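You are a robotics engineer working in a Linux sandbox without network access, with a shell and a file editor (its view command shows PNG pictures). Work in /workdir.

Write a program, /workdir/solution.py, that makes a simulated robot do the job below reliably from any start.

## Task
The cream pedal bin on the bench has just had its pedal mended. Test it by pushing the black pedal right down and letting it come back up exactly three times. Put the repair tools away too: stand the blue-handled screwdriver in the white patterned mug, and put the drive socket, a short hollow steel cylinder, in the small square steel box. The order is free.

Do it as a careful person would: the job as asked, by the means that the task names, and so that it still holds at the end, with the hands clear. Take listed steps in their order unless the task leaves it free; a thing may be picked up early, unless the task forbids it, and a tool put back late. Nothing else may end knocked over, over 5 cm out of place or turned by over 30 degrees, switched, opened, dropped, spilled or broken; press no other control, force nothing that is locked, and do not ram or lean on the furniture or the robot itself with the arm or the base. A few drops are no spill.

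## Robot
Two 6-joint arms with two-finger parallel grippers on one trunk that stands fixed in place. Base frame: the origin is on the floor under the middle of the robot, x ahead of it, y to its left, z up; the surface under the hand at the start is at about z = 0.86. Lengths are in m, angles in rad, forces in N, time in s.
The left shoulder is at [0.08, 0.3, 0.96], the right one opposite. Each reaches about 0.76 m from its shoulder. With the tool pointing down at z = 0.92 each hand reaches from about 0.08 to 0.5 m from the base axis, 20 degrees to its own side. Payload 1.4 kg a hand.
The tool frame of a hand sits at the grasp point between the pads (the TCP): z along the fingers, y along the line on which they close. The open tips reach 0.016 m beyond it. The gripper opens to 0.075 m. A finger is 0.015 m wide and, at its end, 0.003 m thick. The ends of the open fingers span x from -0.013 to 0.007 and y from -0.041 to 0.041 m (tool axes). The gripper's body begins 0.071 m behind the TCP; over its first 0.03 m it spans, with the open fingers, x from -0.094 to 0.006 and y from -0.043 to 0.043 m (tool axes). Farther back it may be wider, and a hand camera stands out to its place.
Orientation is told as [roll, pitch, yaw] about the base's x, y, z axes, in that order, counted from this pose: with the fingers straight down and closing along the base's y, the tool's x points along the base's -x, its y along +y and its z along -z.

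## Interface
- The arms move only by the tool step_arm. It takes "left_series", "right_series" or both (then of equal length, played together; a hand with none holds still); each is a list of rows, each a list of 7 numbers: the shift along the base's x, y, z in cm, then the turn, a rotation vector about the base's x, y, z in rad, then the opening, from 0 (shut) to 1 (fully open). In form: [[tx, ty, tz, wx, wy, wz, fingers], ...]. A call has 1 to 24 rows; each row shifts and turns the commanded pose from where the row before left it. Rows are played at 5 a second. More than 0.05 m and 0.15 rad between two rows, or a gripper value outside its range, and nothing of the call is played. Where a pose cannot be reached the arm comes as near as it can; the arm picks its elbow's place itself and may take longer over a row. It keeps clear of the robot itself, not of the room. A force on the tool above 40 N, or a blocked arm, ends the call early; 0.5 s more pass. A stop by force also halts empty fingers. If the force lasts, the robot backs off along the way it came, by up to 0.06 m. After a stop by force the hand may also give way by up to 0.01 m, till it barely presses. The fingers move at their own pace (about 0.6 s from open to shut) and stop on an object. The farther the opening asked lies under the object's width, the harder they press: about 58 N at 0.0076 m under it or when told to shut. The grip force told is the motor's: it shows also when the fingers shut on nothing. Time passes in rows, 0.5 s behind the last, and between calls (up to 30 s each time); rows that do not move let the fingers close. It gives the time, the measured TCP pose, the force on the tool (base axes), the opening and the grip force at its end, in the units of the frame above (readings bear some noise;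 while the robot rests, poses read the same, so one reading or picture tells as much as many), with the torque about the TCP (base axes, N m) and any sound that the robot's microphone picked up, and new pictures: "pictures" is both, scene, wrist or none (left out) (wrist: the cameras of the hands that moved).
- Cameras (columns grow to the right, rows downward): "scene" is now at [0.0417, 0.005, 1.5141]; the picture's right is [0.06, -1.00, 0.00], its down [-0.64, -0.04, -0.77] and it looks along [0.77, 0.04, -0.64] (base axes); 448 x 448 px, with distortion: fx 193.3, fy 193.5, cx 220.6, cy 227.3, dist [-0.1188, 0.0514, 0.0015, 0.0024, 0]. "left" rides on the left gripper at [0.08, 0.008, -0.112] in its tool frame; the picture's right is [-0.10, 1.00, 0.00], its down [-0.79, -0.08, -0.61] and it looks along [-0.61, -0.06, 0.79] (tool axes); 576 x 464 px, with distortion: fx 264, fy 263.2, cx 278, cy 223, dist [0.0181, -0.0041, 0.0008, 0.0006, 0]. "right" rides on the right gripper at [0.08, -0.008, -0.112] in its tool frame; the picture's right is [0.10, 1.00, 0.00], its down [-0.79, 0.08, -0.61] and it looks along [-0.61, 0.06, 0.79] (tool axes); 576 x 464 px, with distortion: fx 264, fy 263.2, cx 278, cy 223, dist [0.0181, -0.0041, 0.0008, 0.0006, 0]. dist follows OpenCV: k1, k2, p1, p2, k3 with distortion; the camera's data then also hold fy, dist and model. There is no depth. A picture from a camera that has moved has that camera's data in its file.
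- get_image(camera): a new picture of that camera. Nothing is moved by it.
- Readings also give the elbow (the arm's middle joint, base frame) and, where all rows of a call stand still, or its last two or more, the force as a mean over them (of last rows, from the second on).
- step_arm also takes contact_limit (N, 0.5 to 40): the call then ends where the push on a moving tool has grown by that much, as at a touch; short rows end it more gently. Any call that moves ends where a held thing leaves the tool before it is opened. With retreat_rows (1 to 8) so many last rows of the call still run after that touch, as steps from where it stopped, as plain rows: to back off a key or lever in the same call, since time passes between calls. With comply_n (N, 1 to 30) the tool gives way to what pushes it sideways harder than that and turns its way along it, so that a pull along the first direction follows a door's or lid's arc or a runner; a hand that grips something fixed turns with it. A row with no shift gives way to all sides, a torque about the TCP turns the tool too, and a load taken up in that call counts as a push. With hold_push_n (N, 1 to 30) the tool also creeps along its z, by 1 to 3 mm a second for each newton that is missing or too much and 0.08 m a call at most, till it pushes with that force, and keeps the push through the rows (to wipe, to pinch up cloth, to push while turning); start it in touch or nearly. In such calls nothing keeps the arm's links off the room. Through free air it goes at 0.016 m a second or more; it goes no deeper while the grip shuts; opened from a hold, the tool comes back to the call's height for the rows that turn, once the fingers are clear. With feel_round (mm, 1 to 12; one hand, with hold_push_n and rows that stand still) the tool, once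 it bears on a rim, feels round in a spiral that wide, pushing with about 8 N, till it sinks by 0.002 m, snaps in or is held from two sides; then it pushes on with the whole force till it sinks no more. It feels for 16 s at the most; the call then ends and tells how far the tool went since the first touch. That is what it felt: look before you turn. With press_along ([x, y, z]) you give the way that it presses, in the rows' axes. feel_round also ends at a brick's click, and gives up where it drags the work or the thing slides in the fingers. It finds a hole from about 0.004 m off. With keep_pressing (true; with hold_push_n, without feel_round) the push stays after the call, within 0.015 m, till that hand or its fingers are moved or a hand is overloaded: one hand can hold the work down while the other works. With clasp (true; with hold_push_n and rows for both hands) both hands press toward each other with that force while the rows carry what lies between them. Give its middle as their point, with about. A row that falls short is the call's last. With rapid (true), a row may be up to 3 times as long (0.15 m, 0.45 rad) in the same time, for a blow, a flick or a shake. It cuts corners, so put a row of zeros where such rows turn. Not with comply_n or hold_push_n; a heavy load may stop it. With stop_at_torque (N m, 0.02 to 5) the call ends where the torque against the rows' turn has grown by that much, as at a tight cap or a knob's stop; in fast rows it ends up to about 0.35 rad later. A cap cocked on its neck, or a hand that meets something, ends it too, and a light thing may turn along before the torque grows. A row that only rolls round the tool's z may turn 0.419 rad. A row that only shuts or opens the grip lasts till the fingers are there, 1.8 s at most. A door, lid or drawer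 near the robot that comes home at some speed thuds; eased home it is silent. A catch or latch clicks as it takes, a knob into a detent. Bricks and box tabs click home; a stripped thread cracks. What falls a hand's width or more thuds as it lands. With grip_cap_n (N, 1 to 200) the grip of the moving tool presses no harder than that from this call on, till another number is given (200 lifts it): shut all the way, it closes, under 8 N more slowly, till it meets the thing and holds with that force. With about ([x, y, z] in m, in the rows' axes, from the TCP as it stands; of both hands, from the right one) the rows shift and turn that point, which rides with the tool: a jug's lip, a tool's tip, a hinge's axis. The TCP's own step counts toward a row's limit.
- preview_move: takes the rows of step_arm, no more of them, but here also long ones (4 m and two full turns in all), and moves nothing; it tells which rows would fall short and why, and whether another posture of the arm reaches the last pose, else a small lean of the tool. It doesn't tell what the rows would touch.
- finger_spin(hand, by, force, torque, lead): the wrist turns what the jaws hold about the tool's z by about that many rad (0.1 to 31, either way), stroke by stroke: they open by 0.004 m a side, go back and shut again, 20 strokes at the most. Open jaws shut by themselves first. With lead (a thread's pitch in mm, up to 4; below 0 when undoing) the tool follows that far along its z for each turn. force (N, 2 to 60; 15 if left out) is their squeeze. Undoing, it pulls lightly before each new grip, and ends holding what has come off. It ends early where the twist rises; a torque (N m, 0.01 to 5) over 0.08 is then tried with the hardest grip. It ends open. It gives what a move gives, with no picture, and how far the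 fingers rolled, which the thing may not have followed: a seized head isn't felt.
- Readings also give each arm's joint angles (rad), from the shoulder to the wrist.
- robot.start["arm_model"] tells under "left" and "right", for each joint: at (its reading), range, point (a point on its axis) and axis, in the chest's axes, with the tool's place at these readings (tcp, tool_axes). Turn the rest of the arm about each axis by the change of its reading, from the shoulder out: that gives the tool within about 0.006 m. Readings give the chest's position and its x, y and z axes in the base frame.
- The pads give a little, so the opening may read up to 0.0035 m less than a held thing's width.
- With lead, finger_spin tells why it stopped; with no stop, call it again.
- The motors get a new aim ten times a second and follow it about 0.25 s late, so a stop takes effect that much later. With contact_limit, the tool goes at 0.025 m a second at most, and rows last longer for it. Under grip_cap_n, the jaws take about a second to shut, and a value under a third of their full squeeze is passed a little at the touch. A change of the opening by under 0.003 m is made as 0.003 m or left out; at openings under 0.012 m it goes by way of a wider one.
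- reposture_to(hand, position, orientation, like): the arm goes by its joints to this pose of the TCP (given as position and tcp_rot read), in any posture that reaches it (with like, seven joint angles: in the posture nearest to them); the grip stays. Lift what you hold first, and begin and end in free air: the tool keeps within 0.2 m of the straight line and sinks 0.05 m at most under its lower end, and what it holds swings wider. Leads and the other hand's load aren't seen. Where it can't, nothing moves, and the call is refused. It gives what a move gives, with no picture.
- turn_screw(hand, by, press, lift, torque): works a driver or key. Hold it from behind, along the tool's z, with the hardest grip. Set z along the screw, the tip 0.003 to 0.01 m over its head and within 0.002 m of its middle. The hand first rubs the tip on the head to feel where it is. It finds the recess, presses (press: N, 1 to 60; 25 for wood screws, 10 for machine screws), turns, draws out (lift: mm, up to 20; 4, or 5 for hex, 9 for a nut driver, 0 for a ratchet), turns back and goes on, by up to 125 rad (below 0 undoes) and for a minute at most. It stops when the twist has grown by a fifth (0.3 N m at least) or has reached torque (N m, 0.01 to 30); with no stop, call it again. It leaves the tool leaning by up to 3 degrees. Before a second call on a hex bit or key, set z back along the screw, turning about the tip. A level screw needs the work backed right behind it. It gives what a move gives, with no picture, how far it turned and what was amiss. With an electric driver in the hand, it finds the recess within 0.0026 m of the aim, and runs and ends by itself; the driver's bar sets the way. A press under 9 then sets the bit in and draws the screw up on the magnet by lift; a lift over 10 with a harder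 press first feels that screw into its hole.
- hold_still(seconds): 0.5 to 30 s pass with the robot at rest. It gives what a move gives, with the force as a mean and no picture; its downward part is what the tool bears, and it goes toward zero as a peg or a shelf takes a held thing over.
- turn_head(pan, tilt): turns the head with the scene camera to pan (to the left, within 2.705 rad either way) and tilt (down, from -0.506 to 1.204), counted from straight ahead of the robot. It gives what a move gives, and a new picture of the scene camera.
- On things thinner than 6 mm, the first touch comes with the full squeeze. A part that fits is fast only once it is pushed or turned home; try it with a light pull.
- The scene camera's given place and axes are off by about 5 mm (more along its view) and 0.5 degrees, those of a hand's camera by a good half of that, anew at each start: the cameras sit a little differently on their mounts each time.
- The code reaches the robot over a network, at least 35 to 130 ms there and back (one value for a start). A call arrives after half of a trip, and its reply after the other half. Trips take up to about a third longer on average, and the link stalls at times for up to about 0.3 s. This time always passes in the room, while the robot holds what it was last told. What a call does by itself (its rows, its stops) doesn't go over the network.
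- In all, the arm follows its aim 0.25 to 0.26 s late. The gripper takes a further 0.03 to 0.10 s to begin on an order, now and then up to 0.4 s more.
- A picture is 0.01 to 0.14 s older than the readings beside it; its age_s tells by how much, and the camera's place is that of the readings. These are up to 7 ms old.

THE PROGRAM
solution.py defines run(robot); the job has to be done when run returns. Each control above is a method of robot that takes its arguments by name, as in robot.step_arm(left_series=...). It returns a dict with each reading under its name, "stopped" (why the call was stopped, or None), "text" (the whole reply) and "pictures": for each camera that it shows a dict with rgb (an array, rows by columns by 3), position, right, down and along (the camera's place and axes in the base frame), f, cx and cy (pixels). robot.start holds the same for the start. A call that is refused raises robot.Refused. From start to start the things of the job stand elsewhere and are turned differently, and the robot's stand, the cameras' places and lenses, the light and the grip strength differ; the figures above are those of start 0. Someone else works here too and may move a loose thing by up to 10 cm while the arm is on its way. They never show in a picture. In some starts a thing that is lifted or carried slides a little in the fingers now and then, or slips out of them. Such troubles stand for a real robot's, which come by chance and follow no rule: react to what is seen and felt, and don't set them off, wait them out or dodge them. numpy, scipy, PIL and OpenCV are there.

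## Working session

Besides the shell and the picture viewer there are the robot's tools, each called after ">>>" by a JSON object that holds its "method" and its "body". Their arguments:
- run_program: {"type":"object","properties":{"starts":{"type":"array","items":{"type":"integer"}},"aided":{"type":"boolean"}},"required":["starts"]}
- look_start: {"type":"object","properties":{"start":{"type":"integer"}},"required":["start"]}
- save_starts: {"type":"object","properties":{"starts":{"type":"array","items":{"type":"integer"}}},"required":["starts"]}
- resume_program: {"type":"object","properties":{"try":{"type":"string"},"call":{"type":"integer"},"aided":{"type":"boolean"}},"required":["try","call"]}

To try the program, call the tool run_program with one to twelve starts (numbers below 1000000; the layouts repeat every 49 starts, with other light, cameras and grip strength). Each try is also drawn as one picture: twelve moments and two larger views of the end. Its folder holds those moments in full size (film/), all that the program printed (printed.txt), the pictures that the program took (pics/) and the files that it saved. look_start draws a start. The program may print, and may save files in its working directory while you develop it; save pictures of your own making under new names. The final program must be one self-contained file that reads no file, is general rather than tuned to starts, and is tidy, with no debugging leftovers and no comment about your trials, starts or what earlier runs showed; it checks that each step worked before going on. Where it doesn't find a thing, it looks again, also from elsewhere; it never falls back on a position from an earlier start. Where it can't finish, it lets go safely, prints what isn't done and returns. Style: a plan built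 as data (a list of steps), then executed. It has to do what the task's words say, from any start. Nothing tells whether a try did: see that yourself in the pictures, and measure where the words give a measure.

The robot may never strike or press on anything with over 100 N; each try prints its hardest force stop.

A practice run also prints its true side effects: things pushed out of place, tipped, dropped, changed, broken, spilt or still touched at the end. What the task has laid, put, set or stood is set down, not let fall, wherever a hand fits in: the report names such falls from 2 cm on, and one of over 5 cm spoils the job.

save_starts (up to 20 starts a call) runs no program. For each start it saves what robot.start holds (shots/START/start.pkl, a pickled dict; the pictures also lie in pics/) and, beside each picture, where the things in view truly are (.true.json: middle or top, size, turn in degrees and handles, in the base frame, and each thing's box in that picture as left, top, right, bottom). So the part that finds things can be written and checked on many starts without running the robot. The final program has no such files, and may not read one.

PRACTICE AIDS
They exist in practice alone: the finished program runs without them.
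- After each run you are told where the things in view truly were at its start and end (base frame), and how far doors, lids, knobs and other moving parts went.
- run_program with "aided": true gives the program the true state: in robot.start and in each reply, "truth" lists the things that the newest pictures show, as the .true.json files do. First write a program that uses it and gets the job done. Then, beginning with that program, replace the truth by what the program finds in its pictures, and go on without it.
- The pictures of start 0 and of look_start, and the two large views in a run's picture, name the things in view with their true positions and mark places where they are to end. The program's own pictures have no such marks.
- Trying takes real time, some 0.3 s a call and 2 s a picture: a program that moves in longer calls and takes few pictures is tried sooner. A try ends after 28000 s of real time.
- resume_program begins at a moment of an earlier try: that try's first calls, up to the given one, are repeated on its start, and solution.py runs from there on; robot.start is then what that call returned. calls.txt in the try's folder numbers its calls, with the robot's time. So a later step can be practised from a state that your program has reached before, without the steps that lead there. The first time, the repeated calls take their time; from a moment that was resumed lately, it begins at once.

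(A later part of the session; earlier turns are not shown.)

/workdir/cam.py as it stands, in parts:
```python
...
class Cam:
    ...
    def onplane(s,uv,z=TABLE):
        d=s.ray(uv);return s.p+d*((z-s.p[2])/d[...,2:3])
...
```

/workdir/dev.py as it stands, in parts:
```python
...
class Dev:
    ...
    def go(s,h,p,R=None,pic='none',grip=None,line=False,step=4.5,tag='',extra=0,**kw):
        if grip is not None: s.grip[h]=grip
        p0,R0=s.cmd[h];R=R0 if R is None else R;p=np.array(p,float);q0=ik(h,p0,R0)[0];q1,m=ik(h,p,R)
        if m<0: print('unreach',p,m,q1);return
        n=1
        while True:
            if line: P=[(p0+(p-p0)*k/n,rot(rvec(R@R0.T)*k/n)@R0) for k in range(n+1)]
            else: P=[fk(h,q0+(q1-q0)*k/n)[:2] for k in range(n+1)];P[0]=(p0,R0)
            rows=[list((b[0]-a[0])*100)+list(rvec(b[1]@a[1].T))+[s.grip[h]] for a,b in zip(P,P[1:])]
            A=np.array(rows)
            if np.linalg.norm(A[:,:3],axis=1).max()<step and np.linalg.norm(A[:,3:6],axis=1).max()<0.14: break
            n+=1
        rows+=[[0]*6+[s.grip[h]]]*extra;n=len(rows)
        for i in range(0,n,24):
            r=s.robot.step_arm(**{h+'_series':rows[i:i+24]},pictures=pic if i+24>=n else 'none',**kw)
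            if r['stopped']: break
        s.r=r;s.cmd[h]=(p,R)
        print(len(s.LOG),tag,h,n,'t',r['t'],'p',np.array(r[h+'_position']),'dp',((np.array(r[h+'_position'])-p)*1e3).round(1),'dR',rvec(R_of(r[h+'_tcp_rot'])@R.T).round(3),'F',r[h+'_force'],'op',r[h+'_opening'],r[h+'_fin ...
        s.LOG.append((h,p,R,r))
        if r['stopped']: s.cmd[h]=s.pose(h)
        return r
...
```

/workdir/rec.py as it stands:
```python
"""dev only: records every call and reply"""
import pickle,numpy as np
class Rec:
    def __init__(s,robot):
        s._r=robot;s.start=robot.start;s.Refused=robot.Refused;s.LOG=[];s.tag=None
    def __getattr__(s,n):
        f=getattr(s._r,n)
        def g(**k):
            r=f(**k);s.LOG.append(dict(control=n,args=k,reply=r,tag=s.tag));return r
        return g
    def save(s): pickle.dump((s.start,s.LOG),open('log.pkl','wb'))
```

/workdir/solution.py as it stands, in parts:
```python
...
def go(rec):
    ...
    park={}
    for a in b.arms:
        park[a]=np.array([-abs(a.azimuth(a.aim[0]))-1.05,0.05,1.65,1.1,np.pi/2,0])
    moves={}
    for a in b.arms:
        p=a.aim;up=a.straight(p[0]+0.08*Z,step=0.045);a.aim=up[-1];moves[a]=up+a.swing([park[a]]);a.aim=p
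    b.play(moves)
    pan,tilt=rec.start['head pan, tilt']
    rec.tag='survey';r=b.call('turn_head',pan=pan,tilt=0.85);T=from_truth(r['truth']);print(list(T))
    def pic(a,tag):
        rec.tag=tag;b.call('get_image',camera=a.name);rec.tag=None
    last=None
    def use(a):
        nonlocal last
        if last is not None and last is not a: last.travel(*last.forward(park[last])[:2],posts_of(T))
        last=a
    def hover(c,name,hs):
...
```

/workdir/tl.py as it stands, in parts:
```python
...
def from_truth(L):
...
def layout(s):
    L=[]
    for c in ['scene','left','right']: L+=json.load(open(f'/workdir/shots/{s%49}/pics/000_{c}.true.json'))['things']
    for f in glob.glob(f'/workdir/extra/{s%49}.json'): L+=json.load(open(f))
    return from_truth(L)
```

View /workdir/viz/a.png

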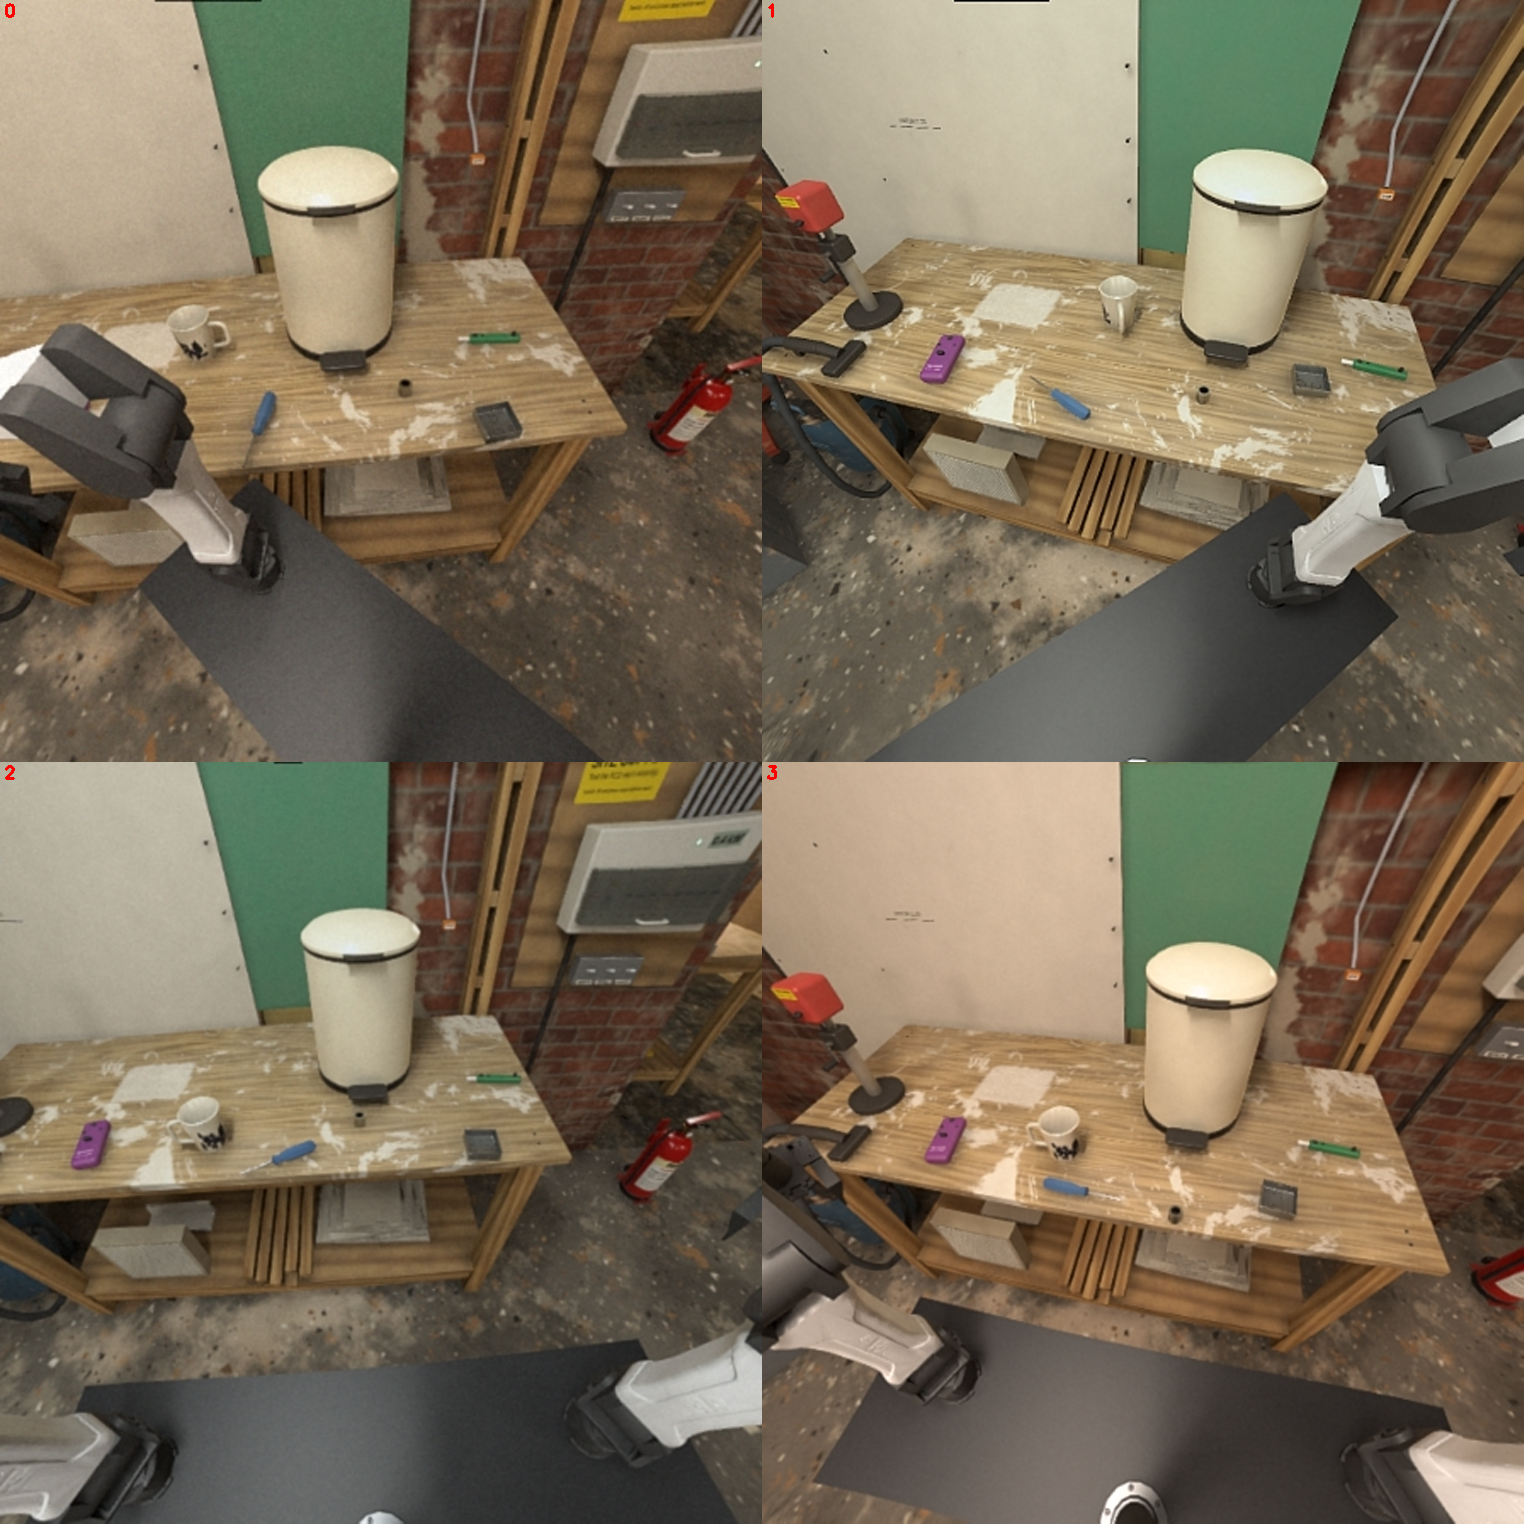

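```bash
cd /workdir; mkdir -p extra; python - <<'E'
import sys;sys.path.insert(0,'/workdir')
import pickle,json,numpy as np
from cam import Cam
S,L=pickle.load(open(f'/workdir/runs/015_start27/log.pkl','rb'))
c=Cam(L[-1]['reply']['pictures']['scene']);p=c.onplane(np.array([(1118-762)/1.7,289/1.7]),0.965);print(p)
json.dump([dict(name='site mug',top=[p[0],p[1],0.866])],open('extra/27.json','w'))
json.dump([dict(name='steel back box',top=[0.525,0.15,0.863],yaw=51)],open('extra/26.json','w'))
s=open('solution.py').read()
s=s.replace("T=from_truth(r['truth']);print(list(T))","T={**layout(int(os.getcwd().split('start')[-1])),**from_truth(r['truth'])}")
open('solution.py','w').write(s)
E
```

```text
[ 0.70104293 -0.40399742  0.965     ]
```

>>> {"method": "run_program", "body": {"starts": [26,27,19,32], "aided": true}}

```text
start 26: the program ran to its end; ended at 27 s after 18 calls; force stops 0; side effects: none; picture: runs/016_start26/film.png
truly, at the start (base frame, m): pedal middle [0.449, 0.47, 0.899], turned to -0.0 degrees (shut 0.0, open 6.0); 70 mm blue screwdriver middle [0.233, 0.498, 0.873], turned -150.0 degrees; site mug top [0.295, 0.769, 0.866], turned -51.0 degrees; 19 mm drive socket middle [0.484, 0.337, 0.875], turned 130.0 degrees; steel back box top [0.525, 0.15, 0.863], turned 51.0 degrees; patterned mug middle [0.307, 0.754, 0.913], turned -51.0 degrees; stud finder switch middle [-0.008, 0.798, 0.893], turned to -0.0 degrees (shut 0.0, open 40.0); stud finder middle [-0.007, 0.799, 0.874], turned -35.0 degrees; pedal bin middle [0.555, 0.576, 1.032], turned -45.0 degrees
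truly, at the end (base frame, m): pedal middle [0.449, 0.47, 0.899], turned to -0.0 degrees (shut 0.0, open 6.0); 19 mm drive socket middle [0.484, 0.337, 0.875], turned 130.0 degrees; steel back box top [0.525, 0.15, 0.863], turned 51.0 degrees; pedal bin middle [0.555, 0.576, 1.032], turned -45.0 degrees; pedal bin lid middle [0.554, 0.576, 1.223], turned to -0.0 degrees (shut 0.0, open 94.0); steel back box middle [0.525, 0.15, 0.872], turned 51.0 degrees; patterned mug middle [0.307, 0.754, 0.913], turned -51.0 degrees; voltage pen middle [0.731, 0.275, 0.87], turned 130.0 degrees; voltage pen switch middle [0.766, 0.233, 0.884], turned to -0.0 degrees (shut 0.0, open 40.0)
truly, parts that move: pedal turns from 0 (shut) to 6 (open) degrees: -0 at the start, -0 to -0 on the way, -0 at the end; stud finder switch turns from 0 (shut) to 40 (open) degrees: -0 at the start, -0 to -0 on the way, -0 at the end; pedal bin lid turns from 0 (shut) to 94 (open) degrees: -0 at the start, -0 to -0 on the way, -0 at the end; voltage pen switch turns from 0 (shut) to 40 (open) degrees: -0 at the start, -0 to -0 on the way, -0 at the end; wall screw slides from 0 (shut) to 20 (open) mm: 0 at the start, 0 to 0 on the way, 0 at the end
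view 5.229587289425033 [0.23713181 0.72802266 1.06546473] [-1.08221260e+00 -7.15561054e-02  2.06244915e+00  8.07764866e-04
  1.59277861e+00 -1.19016057e+00]

start 27: the program ran to its end; ended at 28 s after 18 calls; force stops 0; side effects: none; picture: runs/016_start27/film.png
truly, at the start (base frame, m): pedal middle [0.465, -0.536, 0.899], turned to -0.0 degrees (shut 0.0, open 6.0); 70 mm blue screwdriver middle [0.561, -0.176, 0.873], turned 21.0 degrees; 19 mm drive socket middle [0.406, -0.431, 0.875], turned -83.0 degrees; steel back box top [0.319, -0.657, 0.863], turned -131.0 degrees; steel back box middle [0.319, -0.657, 0.872], turned -131.0 degrees; voltage pen middle [0.27, -0.818, 0.87], turned 40.0 degrees; pedal bin middle [0.571, -0.642, 1.032], turned -135.0 degrees
truly, at the end (base frame, m): pedal middle [0.465, -0.536, 0.899], turned to -0.0 degrees (shut 0.0, open 6.0); 70 mm blue screwdriver middle [0.561, -0.176, 0.873], turned 21.0 degrees; 19 mm drive socket middle [0.406, -0.431, 0.875], turned -83.0 degrees; pedal bin middle [0.571, -0.642, 1.032], turned -135.0 degrees; patterned mug middle [0.694, -0.399, 0.913], turned 156.0 degrees; pedal bin lid middle [0.571, -0.641, 1.223], turned to -0.0 degrees (shut 0.0, open 94.0); voltage pen middle [0.27, -0.818, 0.87], turned 40.0 degrees
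truly, parts that move: pedal turns from 0 (shut) to 6 (open) degrees: -0 at the start, -0 to -0 on the way, -0 at the end; pedal bin lid turns from 0 (shut) to 94 (open) degrees: -0 at the start, -0 to -0 on the way, -0 at the end; voltage pen switch turns from 0 (shut) to 40 (open) degrees: -0 at the start, -0 to -0 on the way, -0 at the end; stud finder switch turns from 0 (shut) to 40 (open) degrees: -0 at the start, -0 to -0 on the way, -0 at the end
view 5.213796756138191 [ 0.6446365  -0.36103016  1.06546473] [-0.17810685  0.40119026  1.50848103  0.08197702  1.55502714  1.1929422 ]

start 19: the program ran to its end; ended at 34 s after 20 calls; force stops 0; side effects: none; picture: runs/016_start19/film.png
truly, at the start (base frame, m): pedal middle [0.75, -0.037, 0.899], turned to -0.0 degrees (shut 0.0, open 6.0); 70 mm blue screwdriver middle [0.578, 0.166, 0.873], turned 114.0 degrees; site mug top [0.647, 0.327, 0.866], turned 102.0 degrees; 19 mm drive socket middle [0.68, -0.014, 0.875], turned 146.0 degrees; steel back box top [0.582, -0.279, 0.863], turned 85.0 degrees; steel back box middle [0.582, -0.279, 0.872], turned 85.0 degrees; patterned mug middle [0.643, 0.345, 0.913], turned 102.0 degrees; stud finder middle [0.66, 0.62, 0.874], turned -80.0 degrees; voltage pen middle [0.811, -0.375, 0.87], turned 85.0 degrees; voltage pen switch middle [0.806, -0.428, 0.884], turned to -0.0 degrees (shut 0.0, open 40.0)
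truly, at the end (base frame, m): pedal middle [0.75, -0.037, 0.899], turned to -0.0 degrees (shut 0.0, open 6.0); 70 mm blue screwdriver middle [0.578, 0.166, 0.873], turned 114.0 degrees; site mug top [0.647, 0.327, 0.866], turned 102.0 degrees; 19 mm drive socket middle [0.68, -0.014, 0.875], turned 146.0 degrees; steel back box top [0.582, -0.279, 0.863], turned 85.0 degrees; pedal bin middle [0.9, -0.037, 1.032], turned -90.0 degrees; steel back box middle [0.582, -0.279, 0.872], turned 85.0 degrees; pedal bin lid middle [0.899, -0.037, 1.223], turned to -0.0 degrees (shut 0.0, open 94.0); voltage pen middle [0.811, -0.375, 0.87], turned 85.0 degrees; voltage pen switch middle [0.806, -0.428, 0.884], turned to -0.0 degrees (shut 0.0, open 40.0); patterned mug middle [0.643, 0.345, 0.913], turned 102.0 degrees
truly, parts that move: pedal turns from 0 (shut) to 6 (open) degrees: -0 at the start, -0 to -0 on the way, -0 at the end; voltage pen switch turns from 0 (shut) to 40 (open) degrees: -0 at the start, -0 to -0 on the way, -0 at the end; pedal bin lid turns from 0 (shut) to 94 (open) degrees: -0 at the start, -0 to -0 on the way, -0 at the end; stud finder switch turns from 0 (shut) to 40 (open) degrees: -0 at the start, -0 to -0 on the way, -0 at the end
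view 5.221680996000613 [0.58604064 0.29078085 1.06546473] [-0.06605141  0.16602324  1.81298619  0.01265845  1.55246165  1.19179371]

start 32: the program ran to its end; ended at 28 s after 19 calls; force stops 0; side effects: none; picture: runs/016_start32/film.png
truly, at the start (base frame, m): pedal middle [0.6, 0.004, 0.899], turned to -0.0 degrees (shut 0.0, open 6.0); 70 mm blue screwdriver middle [0.433, 0.204, 0.873], turned -94.0 degrees; 19 mm drive socket middle [0.412, 0.006, 0.875], turned 36.0 degrees; steel back box top [0.488, -0.201, 0.863], turned -8.0 degrees; steel back box middle [0.488, -0.201, 0.872], turned -8.0 degrees; patterned mug middle [0.535, 0.294, 0.913], turned 96.0 degrees; voltage pen middle [0.661, -0.334, 0.87], turned 85.0 degrees; stud finder middle [0.51, 0.57, 0.874], turned -80.0 degrees
truly, at the end (base frame, m): pedal middle [0.6, 0.004, 0.899], turned to -0.0 degrees (shut 0.0, open 6.0); 70 mm blue screwdriver middle [0.433, 0.204, 0.873], turned -94.0 degrees; 19 mm drive socket middle [0.412, 0.006, 0.875], turned 36.0 degrees; steel back box top [0.488, -0.201, 0.863], turned -8.0 degrees; pedal bin middle [0.75, 0.004, 1.032], turned -90.0 degrees; steel back box middle [0.488, -0.201, 0.872], turned -8.0 degrees; patterned mug middle [0.535, 0.294, 0.913], turned 96.0 degrees; pedal bin lid middle [0.749, 0.004, 1.223], turned to -0.0 degrees (shut 0.0, open 94.0); voltage pen middle [0.661, -0.334, 0.87], turned 85.0 degrees; voltage pen switch middle [0.656, -0.387, 0.884], turned to -0.0 degrees (shut 0.0, open 40.0)
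truly, parts that move: pedal turns from 0 (shut) to 6 (open) degrees: -0 at the start, -0 to -0 on the way, -0 at the end; pedal bin lid turns from 0 (shut) to 94 (open) degrees: -0 at the start, -0 to -0 on the way, -0 at the end; stud finder switch turns from 0 (shut) to 40 (open) degrees: -0 at the start, -0 to -0 on the way, -0 at the end; voltage pen switch turns from 0 (shut) to 40 (open) degrees: -0 at the start, -0 to -0 on the way, -0 at the end
view 5.238143983537846 [0.47278475 0.24477179 1.06546473] [ 0.0244999  -0.25690105  2.21568191  0.03296079  1.5449955   1.18845059]
```

```bash
cd /workdir && ls && ls runs | tail -30 && cat src/core.py
```

```text
__pycache__
bench0.pkl
cam.py
dev.py
dump.py
dump2.py
extra
gmask.pkl
gt.py
kin.py
map0.pkl
mkmap.py
mkmap2.py
pics
rec.py
reg.py
runs
sheet.py
shots
solution.py
src
start0
tl.py
tr.py
viz
vz.py
004_start44
005_start0
006_start0
007_start0
008_start0
009_start0
010_start0
010_start34
011_start0
012_start132
012_start22
012_start30
012_start34
012_start46
012_start71
012_start83
012_start95
013_start30
014_start30
015_start19
015_start26
015_start27
015_start32
016_start19
016_start26
016_start27
016_start32
"""Put the socket and the screwdriver away, then test the bin's pedal three times.

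The head camera finds the things roughly. The hand's camera then places each one
relative to the fingers, by fitting its known outline. Heights are found by touch.
PLAN, at the end of the file, lists the steps.
"""
from collections import namedtuple
from itertools import product

import cv2
import numpy as np
from scipy.spatial.transform import Rotation

# ---------------------------------------------------------------- geometry

TABLE = 0.86
X, Y, Z = np.eye(3)
FINGERS_DOWN = np.diag([-1.0, 1.0, -1.0])

# An obstacle, as an upright cylinder. Where something may stick out of it, only the
# share `trust` of a sideways gap counts.
Post = namedtuple("Post", "x y radius top trust", defaults=[1.0])


class Trouble(Exception):
    """A step did not come out as expected."""


def norm(v):
    return np.linalg.norm(v, axis=-1)


def unit(v):
    return v / (norm(v)[..., None] + 1e-12)


def level(angle):
    """Horizontal unit vectors with these headings."""
    angle = np.asarray(angle, float)
    return np.stack([np.cos(angle), np.sin(angle), 0 * angle], -1)


def heading(v):
    return np.arctan2(v[..., 1], v[..., 0])


def turn(axis, angle=1.0):
    """Rotation matrices for the rotation vectors axis * angle."""
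    vectors = np.asarray(axis, float) * np.asarray(angle, float)[..., None]
    return Rotation.from_rotvec(vectors.reshape(-1, 3)).as_matrix().reshape(vectors.shape + (3,))


def turn_between(first, second):
    """The rotation vector that takes one orientation to the other."""
    return Rotation.from_matrix(second @ first.T).as_rotvec()


def leaning(azimuth, tilt, roll=0.0):
    """Tool orientation with the fingers tilted from straight down toward an azimuth."""
    return turn(Z, azimuth) @ turn(-Y, tilt) @ FINGERS_DOWN @ turn(Z, roll)


def grid(*ranges):
    """All combinations of the given values, one array for each range."""
    return [a.ravel() for a in np.meshgrid(*ranges, indexing="ij")]


def gap_to(posts, centres, radii):
    """Least distance from spheres to the posts."""
    gap = np.full(centres.shape[:-2], 1.0)
    for post in posts:
        side = (np.hypot(centres[..., 0] - post.x, centres[..., 1] - post.y) - post.radius - radii) * post.trust
        gap = np.minimum(gap, np.maximum(side, centres[..., 2] - post.top - radii).min(-1))
    return gap


# ---------------------------------------------------------------- the arms

SHOULDER, UPPER_ARM, WRIST, HAND, HAND_OFFSET = 0.02, 0.264, 0.074, 0.1663, 0.044
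FOREARM, FOREARM_BEND = np.hypot(0.245, 0.06), np.arctan2(0.06, 0.245)
JOINT_LOW = np.array([-2.583, -1.536, 0.035, -1.536, 0.035, -2.06])
JOINT_HIGH = np.array([3.019, 2.06, 3.054, 1.536, 3.107, 2.06])
STIFFNESS = np.array([80.0, 80.0, 80.0, 10.0, 10.0, 10.0])  # N m / rad
FULL_OPENING = 0.075
FINGERTIP = np.array([0.0, 0.0, 0.015])
HAND_CAMERA = np.array([0.08, 0.0, -0.112])

# Spheres (x, y, z, radius) in the tool frame; a finger's y counts from its pad.
FINGER_SPHERES = np.array([[-0.002, 0.0, 0.009, 0.007], [-0.005, 0.002, -0.018, 0.009],
                           [-0.006, 0.004, -0.05, 0.012], [-0.035, 0.004, -0.052, 0.012]])
BODY_SPHERES = np.array([[x, y, -0.09, 0.025] for x, y in product((-0.016, -0.044, -0.072), (-0.022, 0.022))]
                        + [[-0.044, 0, -0.125, 0.036], [-0.044, 0, -0.166, 0.04],
                           [0.035, 0, -0.12, 0.016], [*HAND_CAMERA, 0.02]])
NO_LOAD = np.zeros((0, 4))


class Arm:
    """Kinematics of one arm, and its moves. `aim` mirrors the commanded pose."""

    def __init__(self, body, name):
        self.body, self.name = body, name
        self.side = 1.0 if name == "left" else -1.0
        self.base = np.array([0.06, 0.3 * self.side, 0.96])
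        self.aim = self.pose
        self.grip = min(self.opening / FULL_OPENING, 1.0)
        self.load = NO_LOAD
        self.in_step = True

    @property
    def pose(self):
        state = self.body.state
        turned = Rotation.from_euler("xyz", state[self.name + "_tcp_rot"]).as_matrix()
        return np.array(state[self.name + "_position"]), turned @ FINGERS_DOWN

    @property
    def opening(self):
        return self.body.state[self.name + "_opening"]

    def azimuth(self, point):
        return heading(point - self.base)

    def forward(self, q):
        """Tool position and orientation, and the places of elbow and wrist."""
        q = np.asarray(q, float)
        out = level(-self.side * q[..., 0])
        across = np.cross(Z, out)

        def along(angle):
            return np.sin(angle)[..., None] * out + np.cos(angle)[..., None] * Z

        pitch = q[..., 1] + q[..., 2] + q[..., 3]
        elbow = self.base + SHOULDER * out + UPPER_ARM * along(q[..., 1])
        wrist = elbow + FOREARM * along(q[..., 1] + q[..., 2] - FOREARM_BEND)
        yaw, roll = self.side * (q[..., 4:5] - np.pi / 2), -self.side * q[..., 5:6]
        z = np.cos(yaw) * along(pitch) + np.sin(yaw) * across
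        y = np.cos(yaw) * across - np.sin(yaw) * along(pitch)
        x = along(pitch + np.pi / 2)
        x, y = np.cos(roll) * x + np.sin(roll) * y, np.cos(roll) * y - np.sin(roll) * x
        position = wrist + WRIST * along(pitch) + HAND * z + HAND_OFFSET * x
        return position, np.stack([x, y, z], -1), elbow, wrist

    def inverse(self, position, orientation):
        """Joint angles, and how far they stay from their limits (below 0: out of reach)."""
        x, z = orientation[..., 0], orientation[..., 2]
        centre = position - HAND * z - HAND_OFFSET * x - self.base
        out = level(heading(centre))
        across = np.cross(Z, out)
        yaw = np.arcsin(np.clip((z * across).sum(-1), -1, 1))
        pitch = (np.arctan2((z * out).sum(-1), z[..., 2]) + np.pi / 2) % (2 * np.pi) - np.pi / 2
        sin, cos = np.sin(pitch), np.cos(pitch)
        far, high = (centre * out).sum(-1) - SHOULDER - WRIST * sin, centre[..., 2] - WRIST * cos
        fold = (far ** 2 + high ** 2 - UPPER_ARM ** 2 - FOREARM ** 2) / (2 * UPPER_ARM * FOREARM)
        bend = np.arccos(np.clip(fold, -1, 1))
        lift = np.arctan2(far, high) - np.arctan2(FOREARM * np.sin(bend), UPPER_ARM + FOREARM * np.cos(bend))
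        ahead = sin[..., None] * out + cos[..., None] * Z
        x0 = cos[..., None] * out - sin[..., None] * Z
        y0 = np.cos(yaw)[..., None] * across - np.sin(yaw)[..., None] * ahead
        roll = np.arctan2((x * y0).sum(-1), (x * x0).sum(-1))
        q = np.stack([-self.side * heading(centre), lift, bend + FOREARM_BEND, pitch - lift - bend - FOREARM_BEND,
                      np.pi / 2 + self.side * yaw, -self.side * roll], -1)
        room = np.minimum(q - JOINT_LOW, JOINT_HIGH - q).min(-1)
        return q, np.minimum(room, np.where(fold < 1, bend / 2, 1 - fold))

    def torques(self, q, force):
        """Joint torques that make the fingertips push with this force."""
        nudged = np.asarray(q)[..., None, :] + 1e-4 * np.vstack([np.zeros(6), np.eye(6)])
        position, orientation, _, _ = self.forward(nudged)
        tips = position + orientation @ FINGERTIP
        return ((tips[..., 1:, :] - tips[..., :1, :]) @ force) / 1e-4

    def clearance(self, q, posts, opening=None, load=None, at_work=False):
        """Least gap to the bench and the posts. At work, fingers and load may touch the bench."""
        position, orientation, elbow, wrist = self.forward(q)
        finger = FINGER_SPHERES + [0, (self.grip * FULL_OPENING if opening is None else opening) / 2, 0, 0]
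        spheres = np.vstack([BODY_SPHERES, finger, finger * [1, -1, 1, 1], self.load if load is None else load])
        hand = position[..., None, :] + spheres[:, :3] @ np.swapaxes(orientation, -1, -2)
        centres = np.concatenate([np.stack([elbow, (elbow + wrist) / 2, wrist], -2), hand], -2)
        radii = np.r_[0.05, 0.04, 0.04, spheres[:, 3]]
        height = (centres[..., 2] - TABLE - radii)[..., :3 + len(BODY_SPHERES) if at_work else None]
        return np.minimum(gap_to(posts, centres, radii), height.min(-1))

    def rows(self, poses):
        """step_arm rows that lead from the commanded pose through the given ones."""
        poses = [self.aim] + list(poses)
        return [[*map(float, (b[0] - a[0]) * 100), *map(float, turn_between(a[1], b[1])), float(self.grip)]
                for a, b in zip(poses, poses[1:])]

    def play(self, poses):
        self.body.play({self: poses})

    def straight(self, position, orientation=None, step=0.03):
        """Poses along a straight line from the commanded pose."""
        start, turned = self.aim
        swing = np.zeros(3) if orientation is None else turn_between(turned, orientation)
        count = int(max(norm(position - start) / step, norm(swing) / 0.12)) + 1
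        return [(start + (position - start) * k, turn(swing, k) @ turned) for k in np.arange(1, count + 1) / count]

    def swing(self, corners, step=0.045):
        """Poses along straight joint moves from the commanded pose through the corners."""
        corners = [self.inverse(*self.aim)[0], *corners]
        fine = np.vstack([np.linspace(a, b, 80) for a, b in zip(corners, corners[1:])])
        position, orientation, _, _ = self.forward(fine)
        turned = Rotation.from_matrix(orientation[1:] @ np.swapaxes(orientation[:-1], 1, 2)).magnitude()
        effort = np.r_[0, np.cumsum(np.maximum(norm(np.diff(position, axis=0)) / step, turned / (3 * step)))]
        marks = np.linspace(0, effort[-1], int(effort[-1]) + 2)[1:]
        q = np.stack([np.interp(marks, effort, angles) for angles in fine.T], -1)
        return list(zip(*self.forward(q)[:2]))

    def route(self, goal, posts):
        """Corners of a short joint path that keeps clear, and low while something is held."""
        start = self.inverse(*self.aim)[0]
        random = np.random.default_rng(0)
        spread = random.random((400, 1, 1)) * [0.3, 0.6, 0.6, 0.6, 0.2, 0.3]
        vias = start + (goal - start) * np.array([[0.2], [0.8]]) + spread * random.normal(size=(400, 2, 6))
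        corners = np.concatenate([np.tile(start, (400, 1, 1)), vias.clip(JOINT_LOW + 0.05, JOINT_HIGH - 0.05),
                                  np.tile(goal, (400, 1, 1))], 1)
        corners[0, 1:3] = start + (goal - start) * np.array([[0.2], [0.8]])
        paths = np.concatenate([np.linspace(corners[:, k], corners[:, k + 1], n, axis=1)
                                for k, n in enumerate((6, 14, 6))], 1)
        gaps = self.clearance(paths, posts)
        position, orientation, _, _ = self.forward(paths)
        travelled = norm(np.diff(position, axis=1)).cumsum(1)
        ends = np.minimum(gaps[:, :1] + 0.3 * travelled, gaps[:, -1:] + 0.3 * (travelled[:, -1:] - travelled))
        squeeze = np.maximum(np.minimum(ends, 0.04) - gaps[:, 1:], 0).max(1)
        astray = (norm(self.inverse(position, orientation)[0] - paths) > 0.01).any(1) | (position[..., 0] < 0).any(1)
        cost = norm(np.diff(paths, axis=1)).sum(1) + 2 * travelled[:, -1] + 150 * squeeze + 100 * astray
        cost += 10 * position[..., 2].mean(1) * bool(len(self.load))
        best = cost.argmin()
        if gaps[best].min() < min(gaps[0, 0], gaps[0, -1], 0.015) - 0.008:
            raise Trouble(f"the {self.name} arm finds no clear way")
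        return corners[best, 1:]

    def travel(self, position, orientation, posts):
        """Go through free air to a pose, and come to rest there."""
        goal, room = self.inverse(position, orientation)
        if room < 0:
            raise Trouble(f"the {self.name} arm cannot reach there")
        self.get_in_step()
        poses = self.swing(self.route(goal, posts), 0.035 if len(self.load) else 0.045)
        self.play(poses + poses[-1:])

    def move(self, position, orientation=None, step=0.03):
        self.play(self.straight(position, orientation, step))

    def settle(self, position, tolerance=0.003):
        """The joints are soft: shift the command until the reading is at the position."""
        for _ in range(3):
            error = position - self.pose[0]
            if norm(error) < tolerance:
                return
            self.move(self.aim[0] + error * min(1.0, 0.015 / norm(error)))

        self.grip = opening / FULL_OPENING
        self.play([self.aim] * 2)

    def get_in_step(self):
        """After a stop the commanded pose is known only roughly; in free air, set it anew."""
        if not self.in_step:
            position, orientation = self.pose
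            angles = Rotation.from_matrix(orientation @ FINGERS_DOWN).as_euler("xyz")
            self.body.call("reposture_to", hand=self.name, position=position.tolist(), orientation=angles.tolist())
            self.aim, self.in_step = (position, orientation), True


class Body:
    """The link to the robot, with its latest readings."""

    def __init__(self, robot):
        self.robot, self.state, self.sounds = robot, dict(robot.start), ""
        self.arms = [Arm(self, "left"), Arm(self, "right")]

    def call(self, control, **arguments):
        try:
            reply = getattr(self.robot, control)(**arguments)
        except self.robot.Refused as refusal:
            raise Trouble(f"{control} was refused: {refusal}") from None
        self.state.update(reply)
        self.sounds += str(reply.get("heard") or "")
        return reply

    def play(self, moves):
        """Lead each of the given arms through its list of poses, all at once."""
        for first in range(0, max(map(len, moves.values())), 24):
            count = min(24, max(map(len, moves.values())) - first)
            parts = {arm: (poses + poses[-1:] * (first + count))[first:first + count] for arm, poses in moves.items()}
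            reply = self.call("step_arm", **{arm.name + "_series": arm.rows(poses) for arm, poses in parts.items()})
            for arm, poses in parts.items():
                arm.aim = arm.pose if reply["stopped"] else poses[-1]
                arm.in_step &= not reply["stopped"]
            if reply["stopped"]:
                raise Trouble(reply["stopped"])
```

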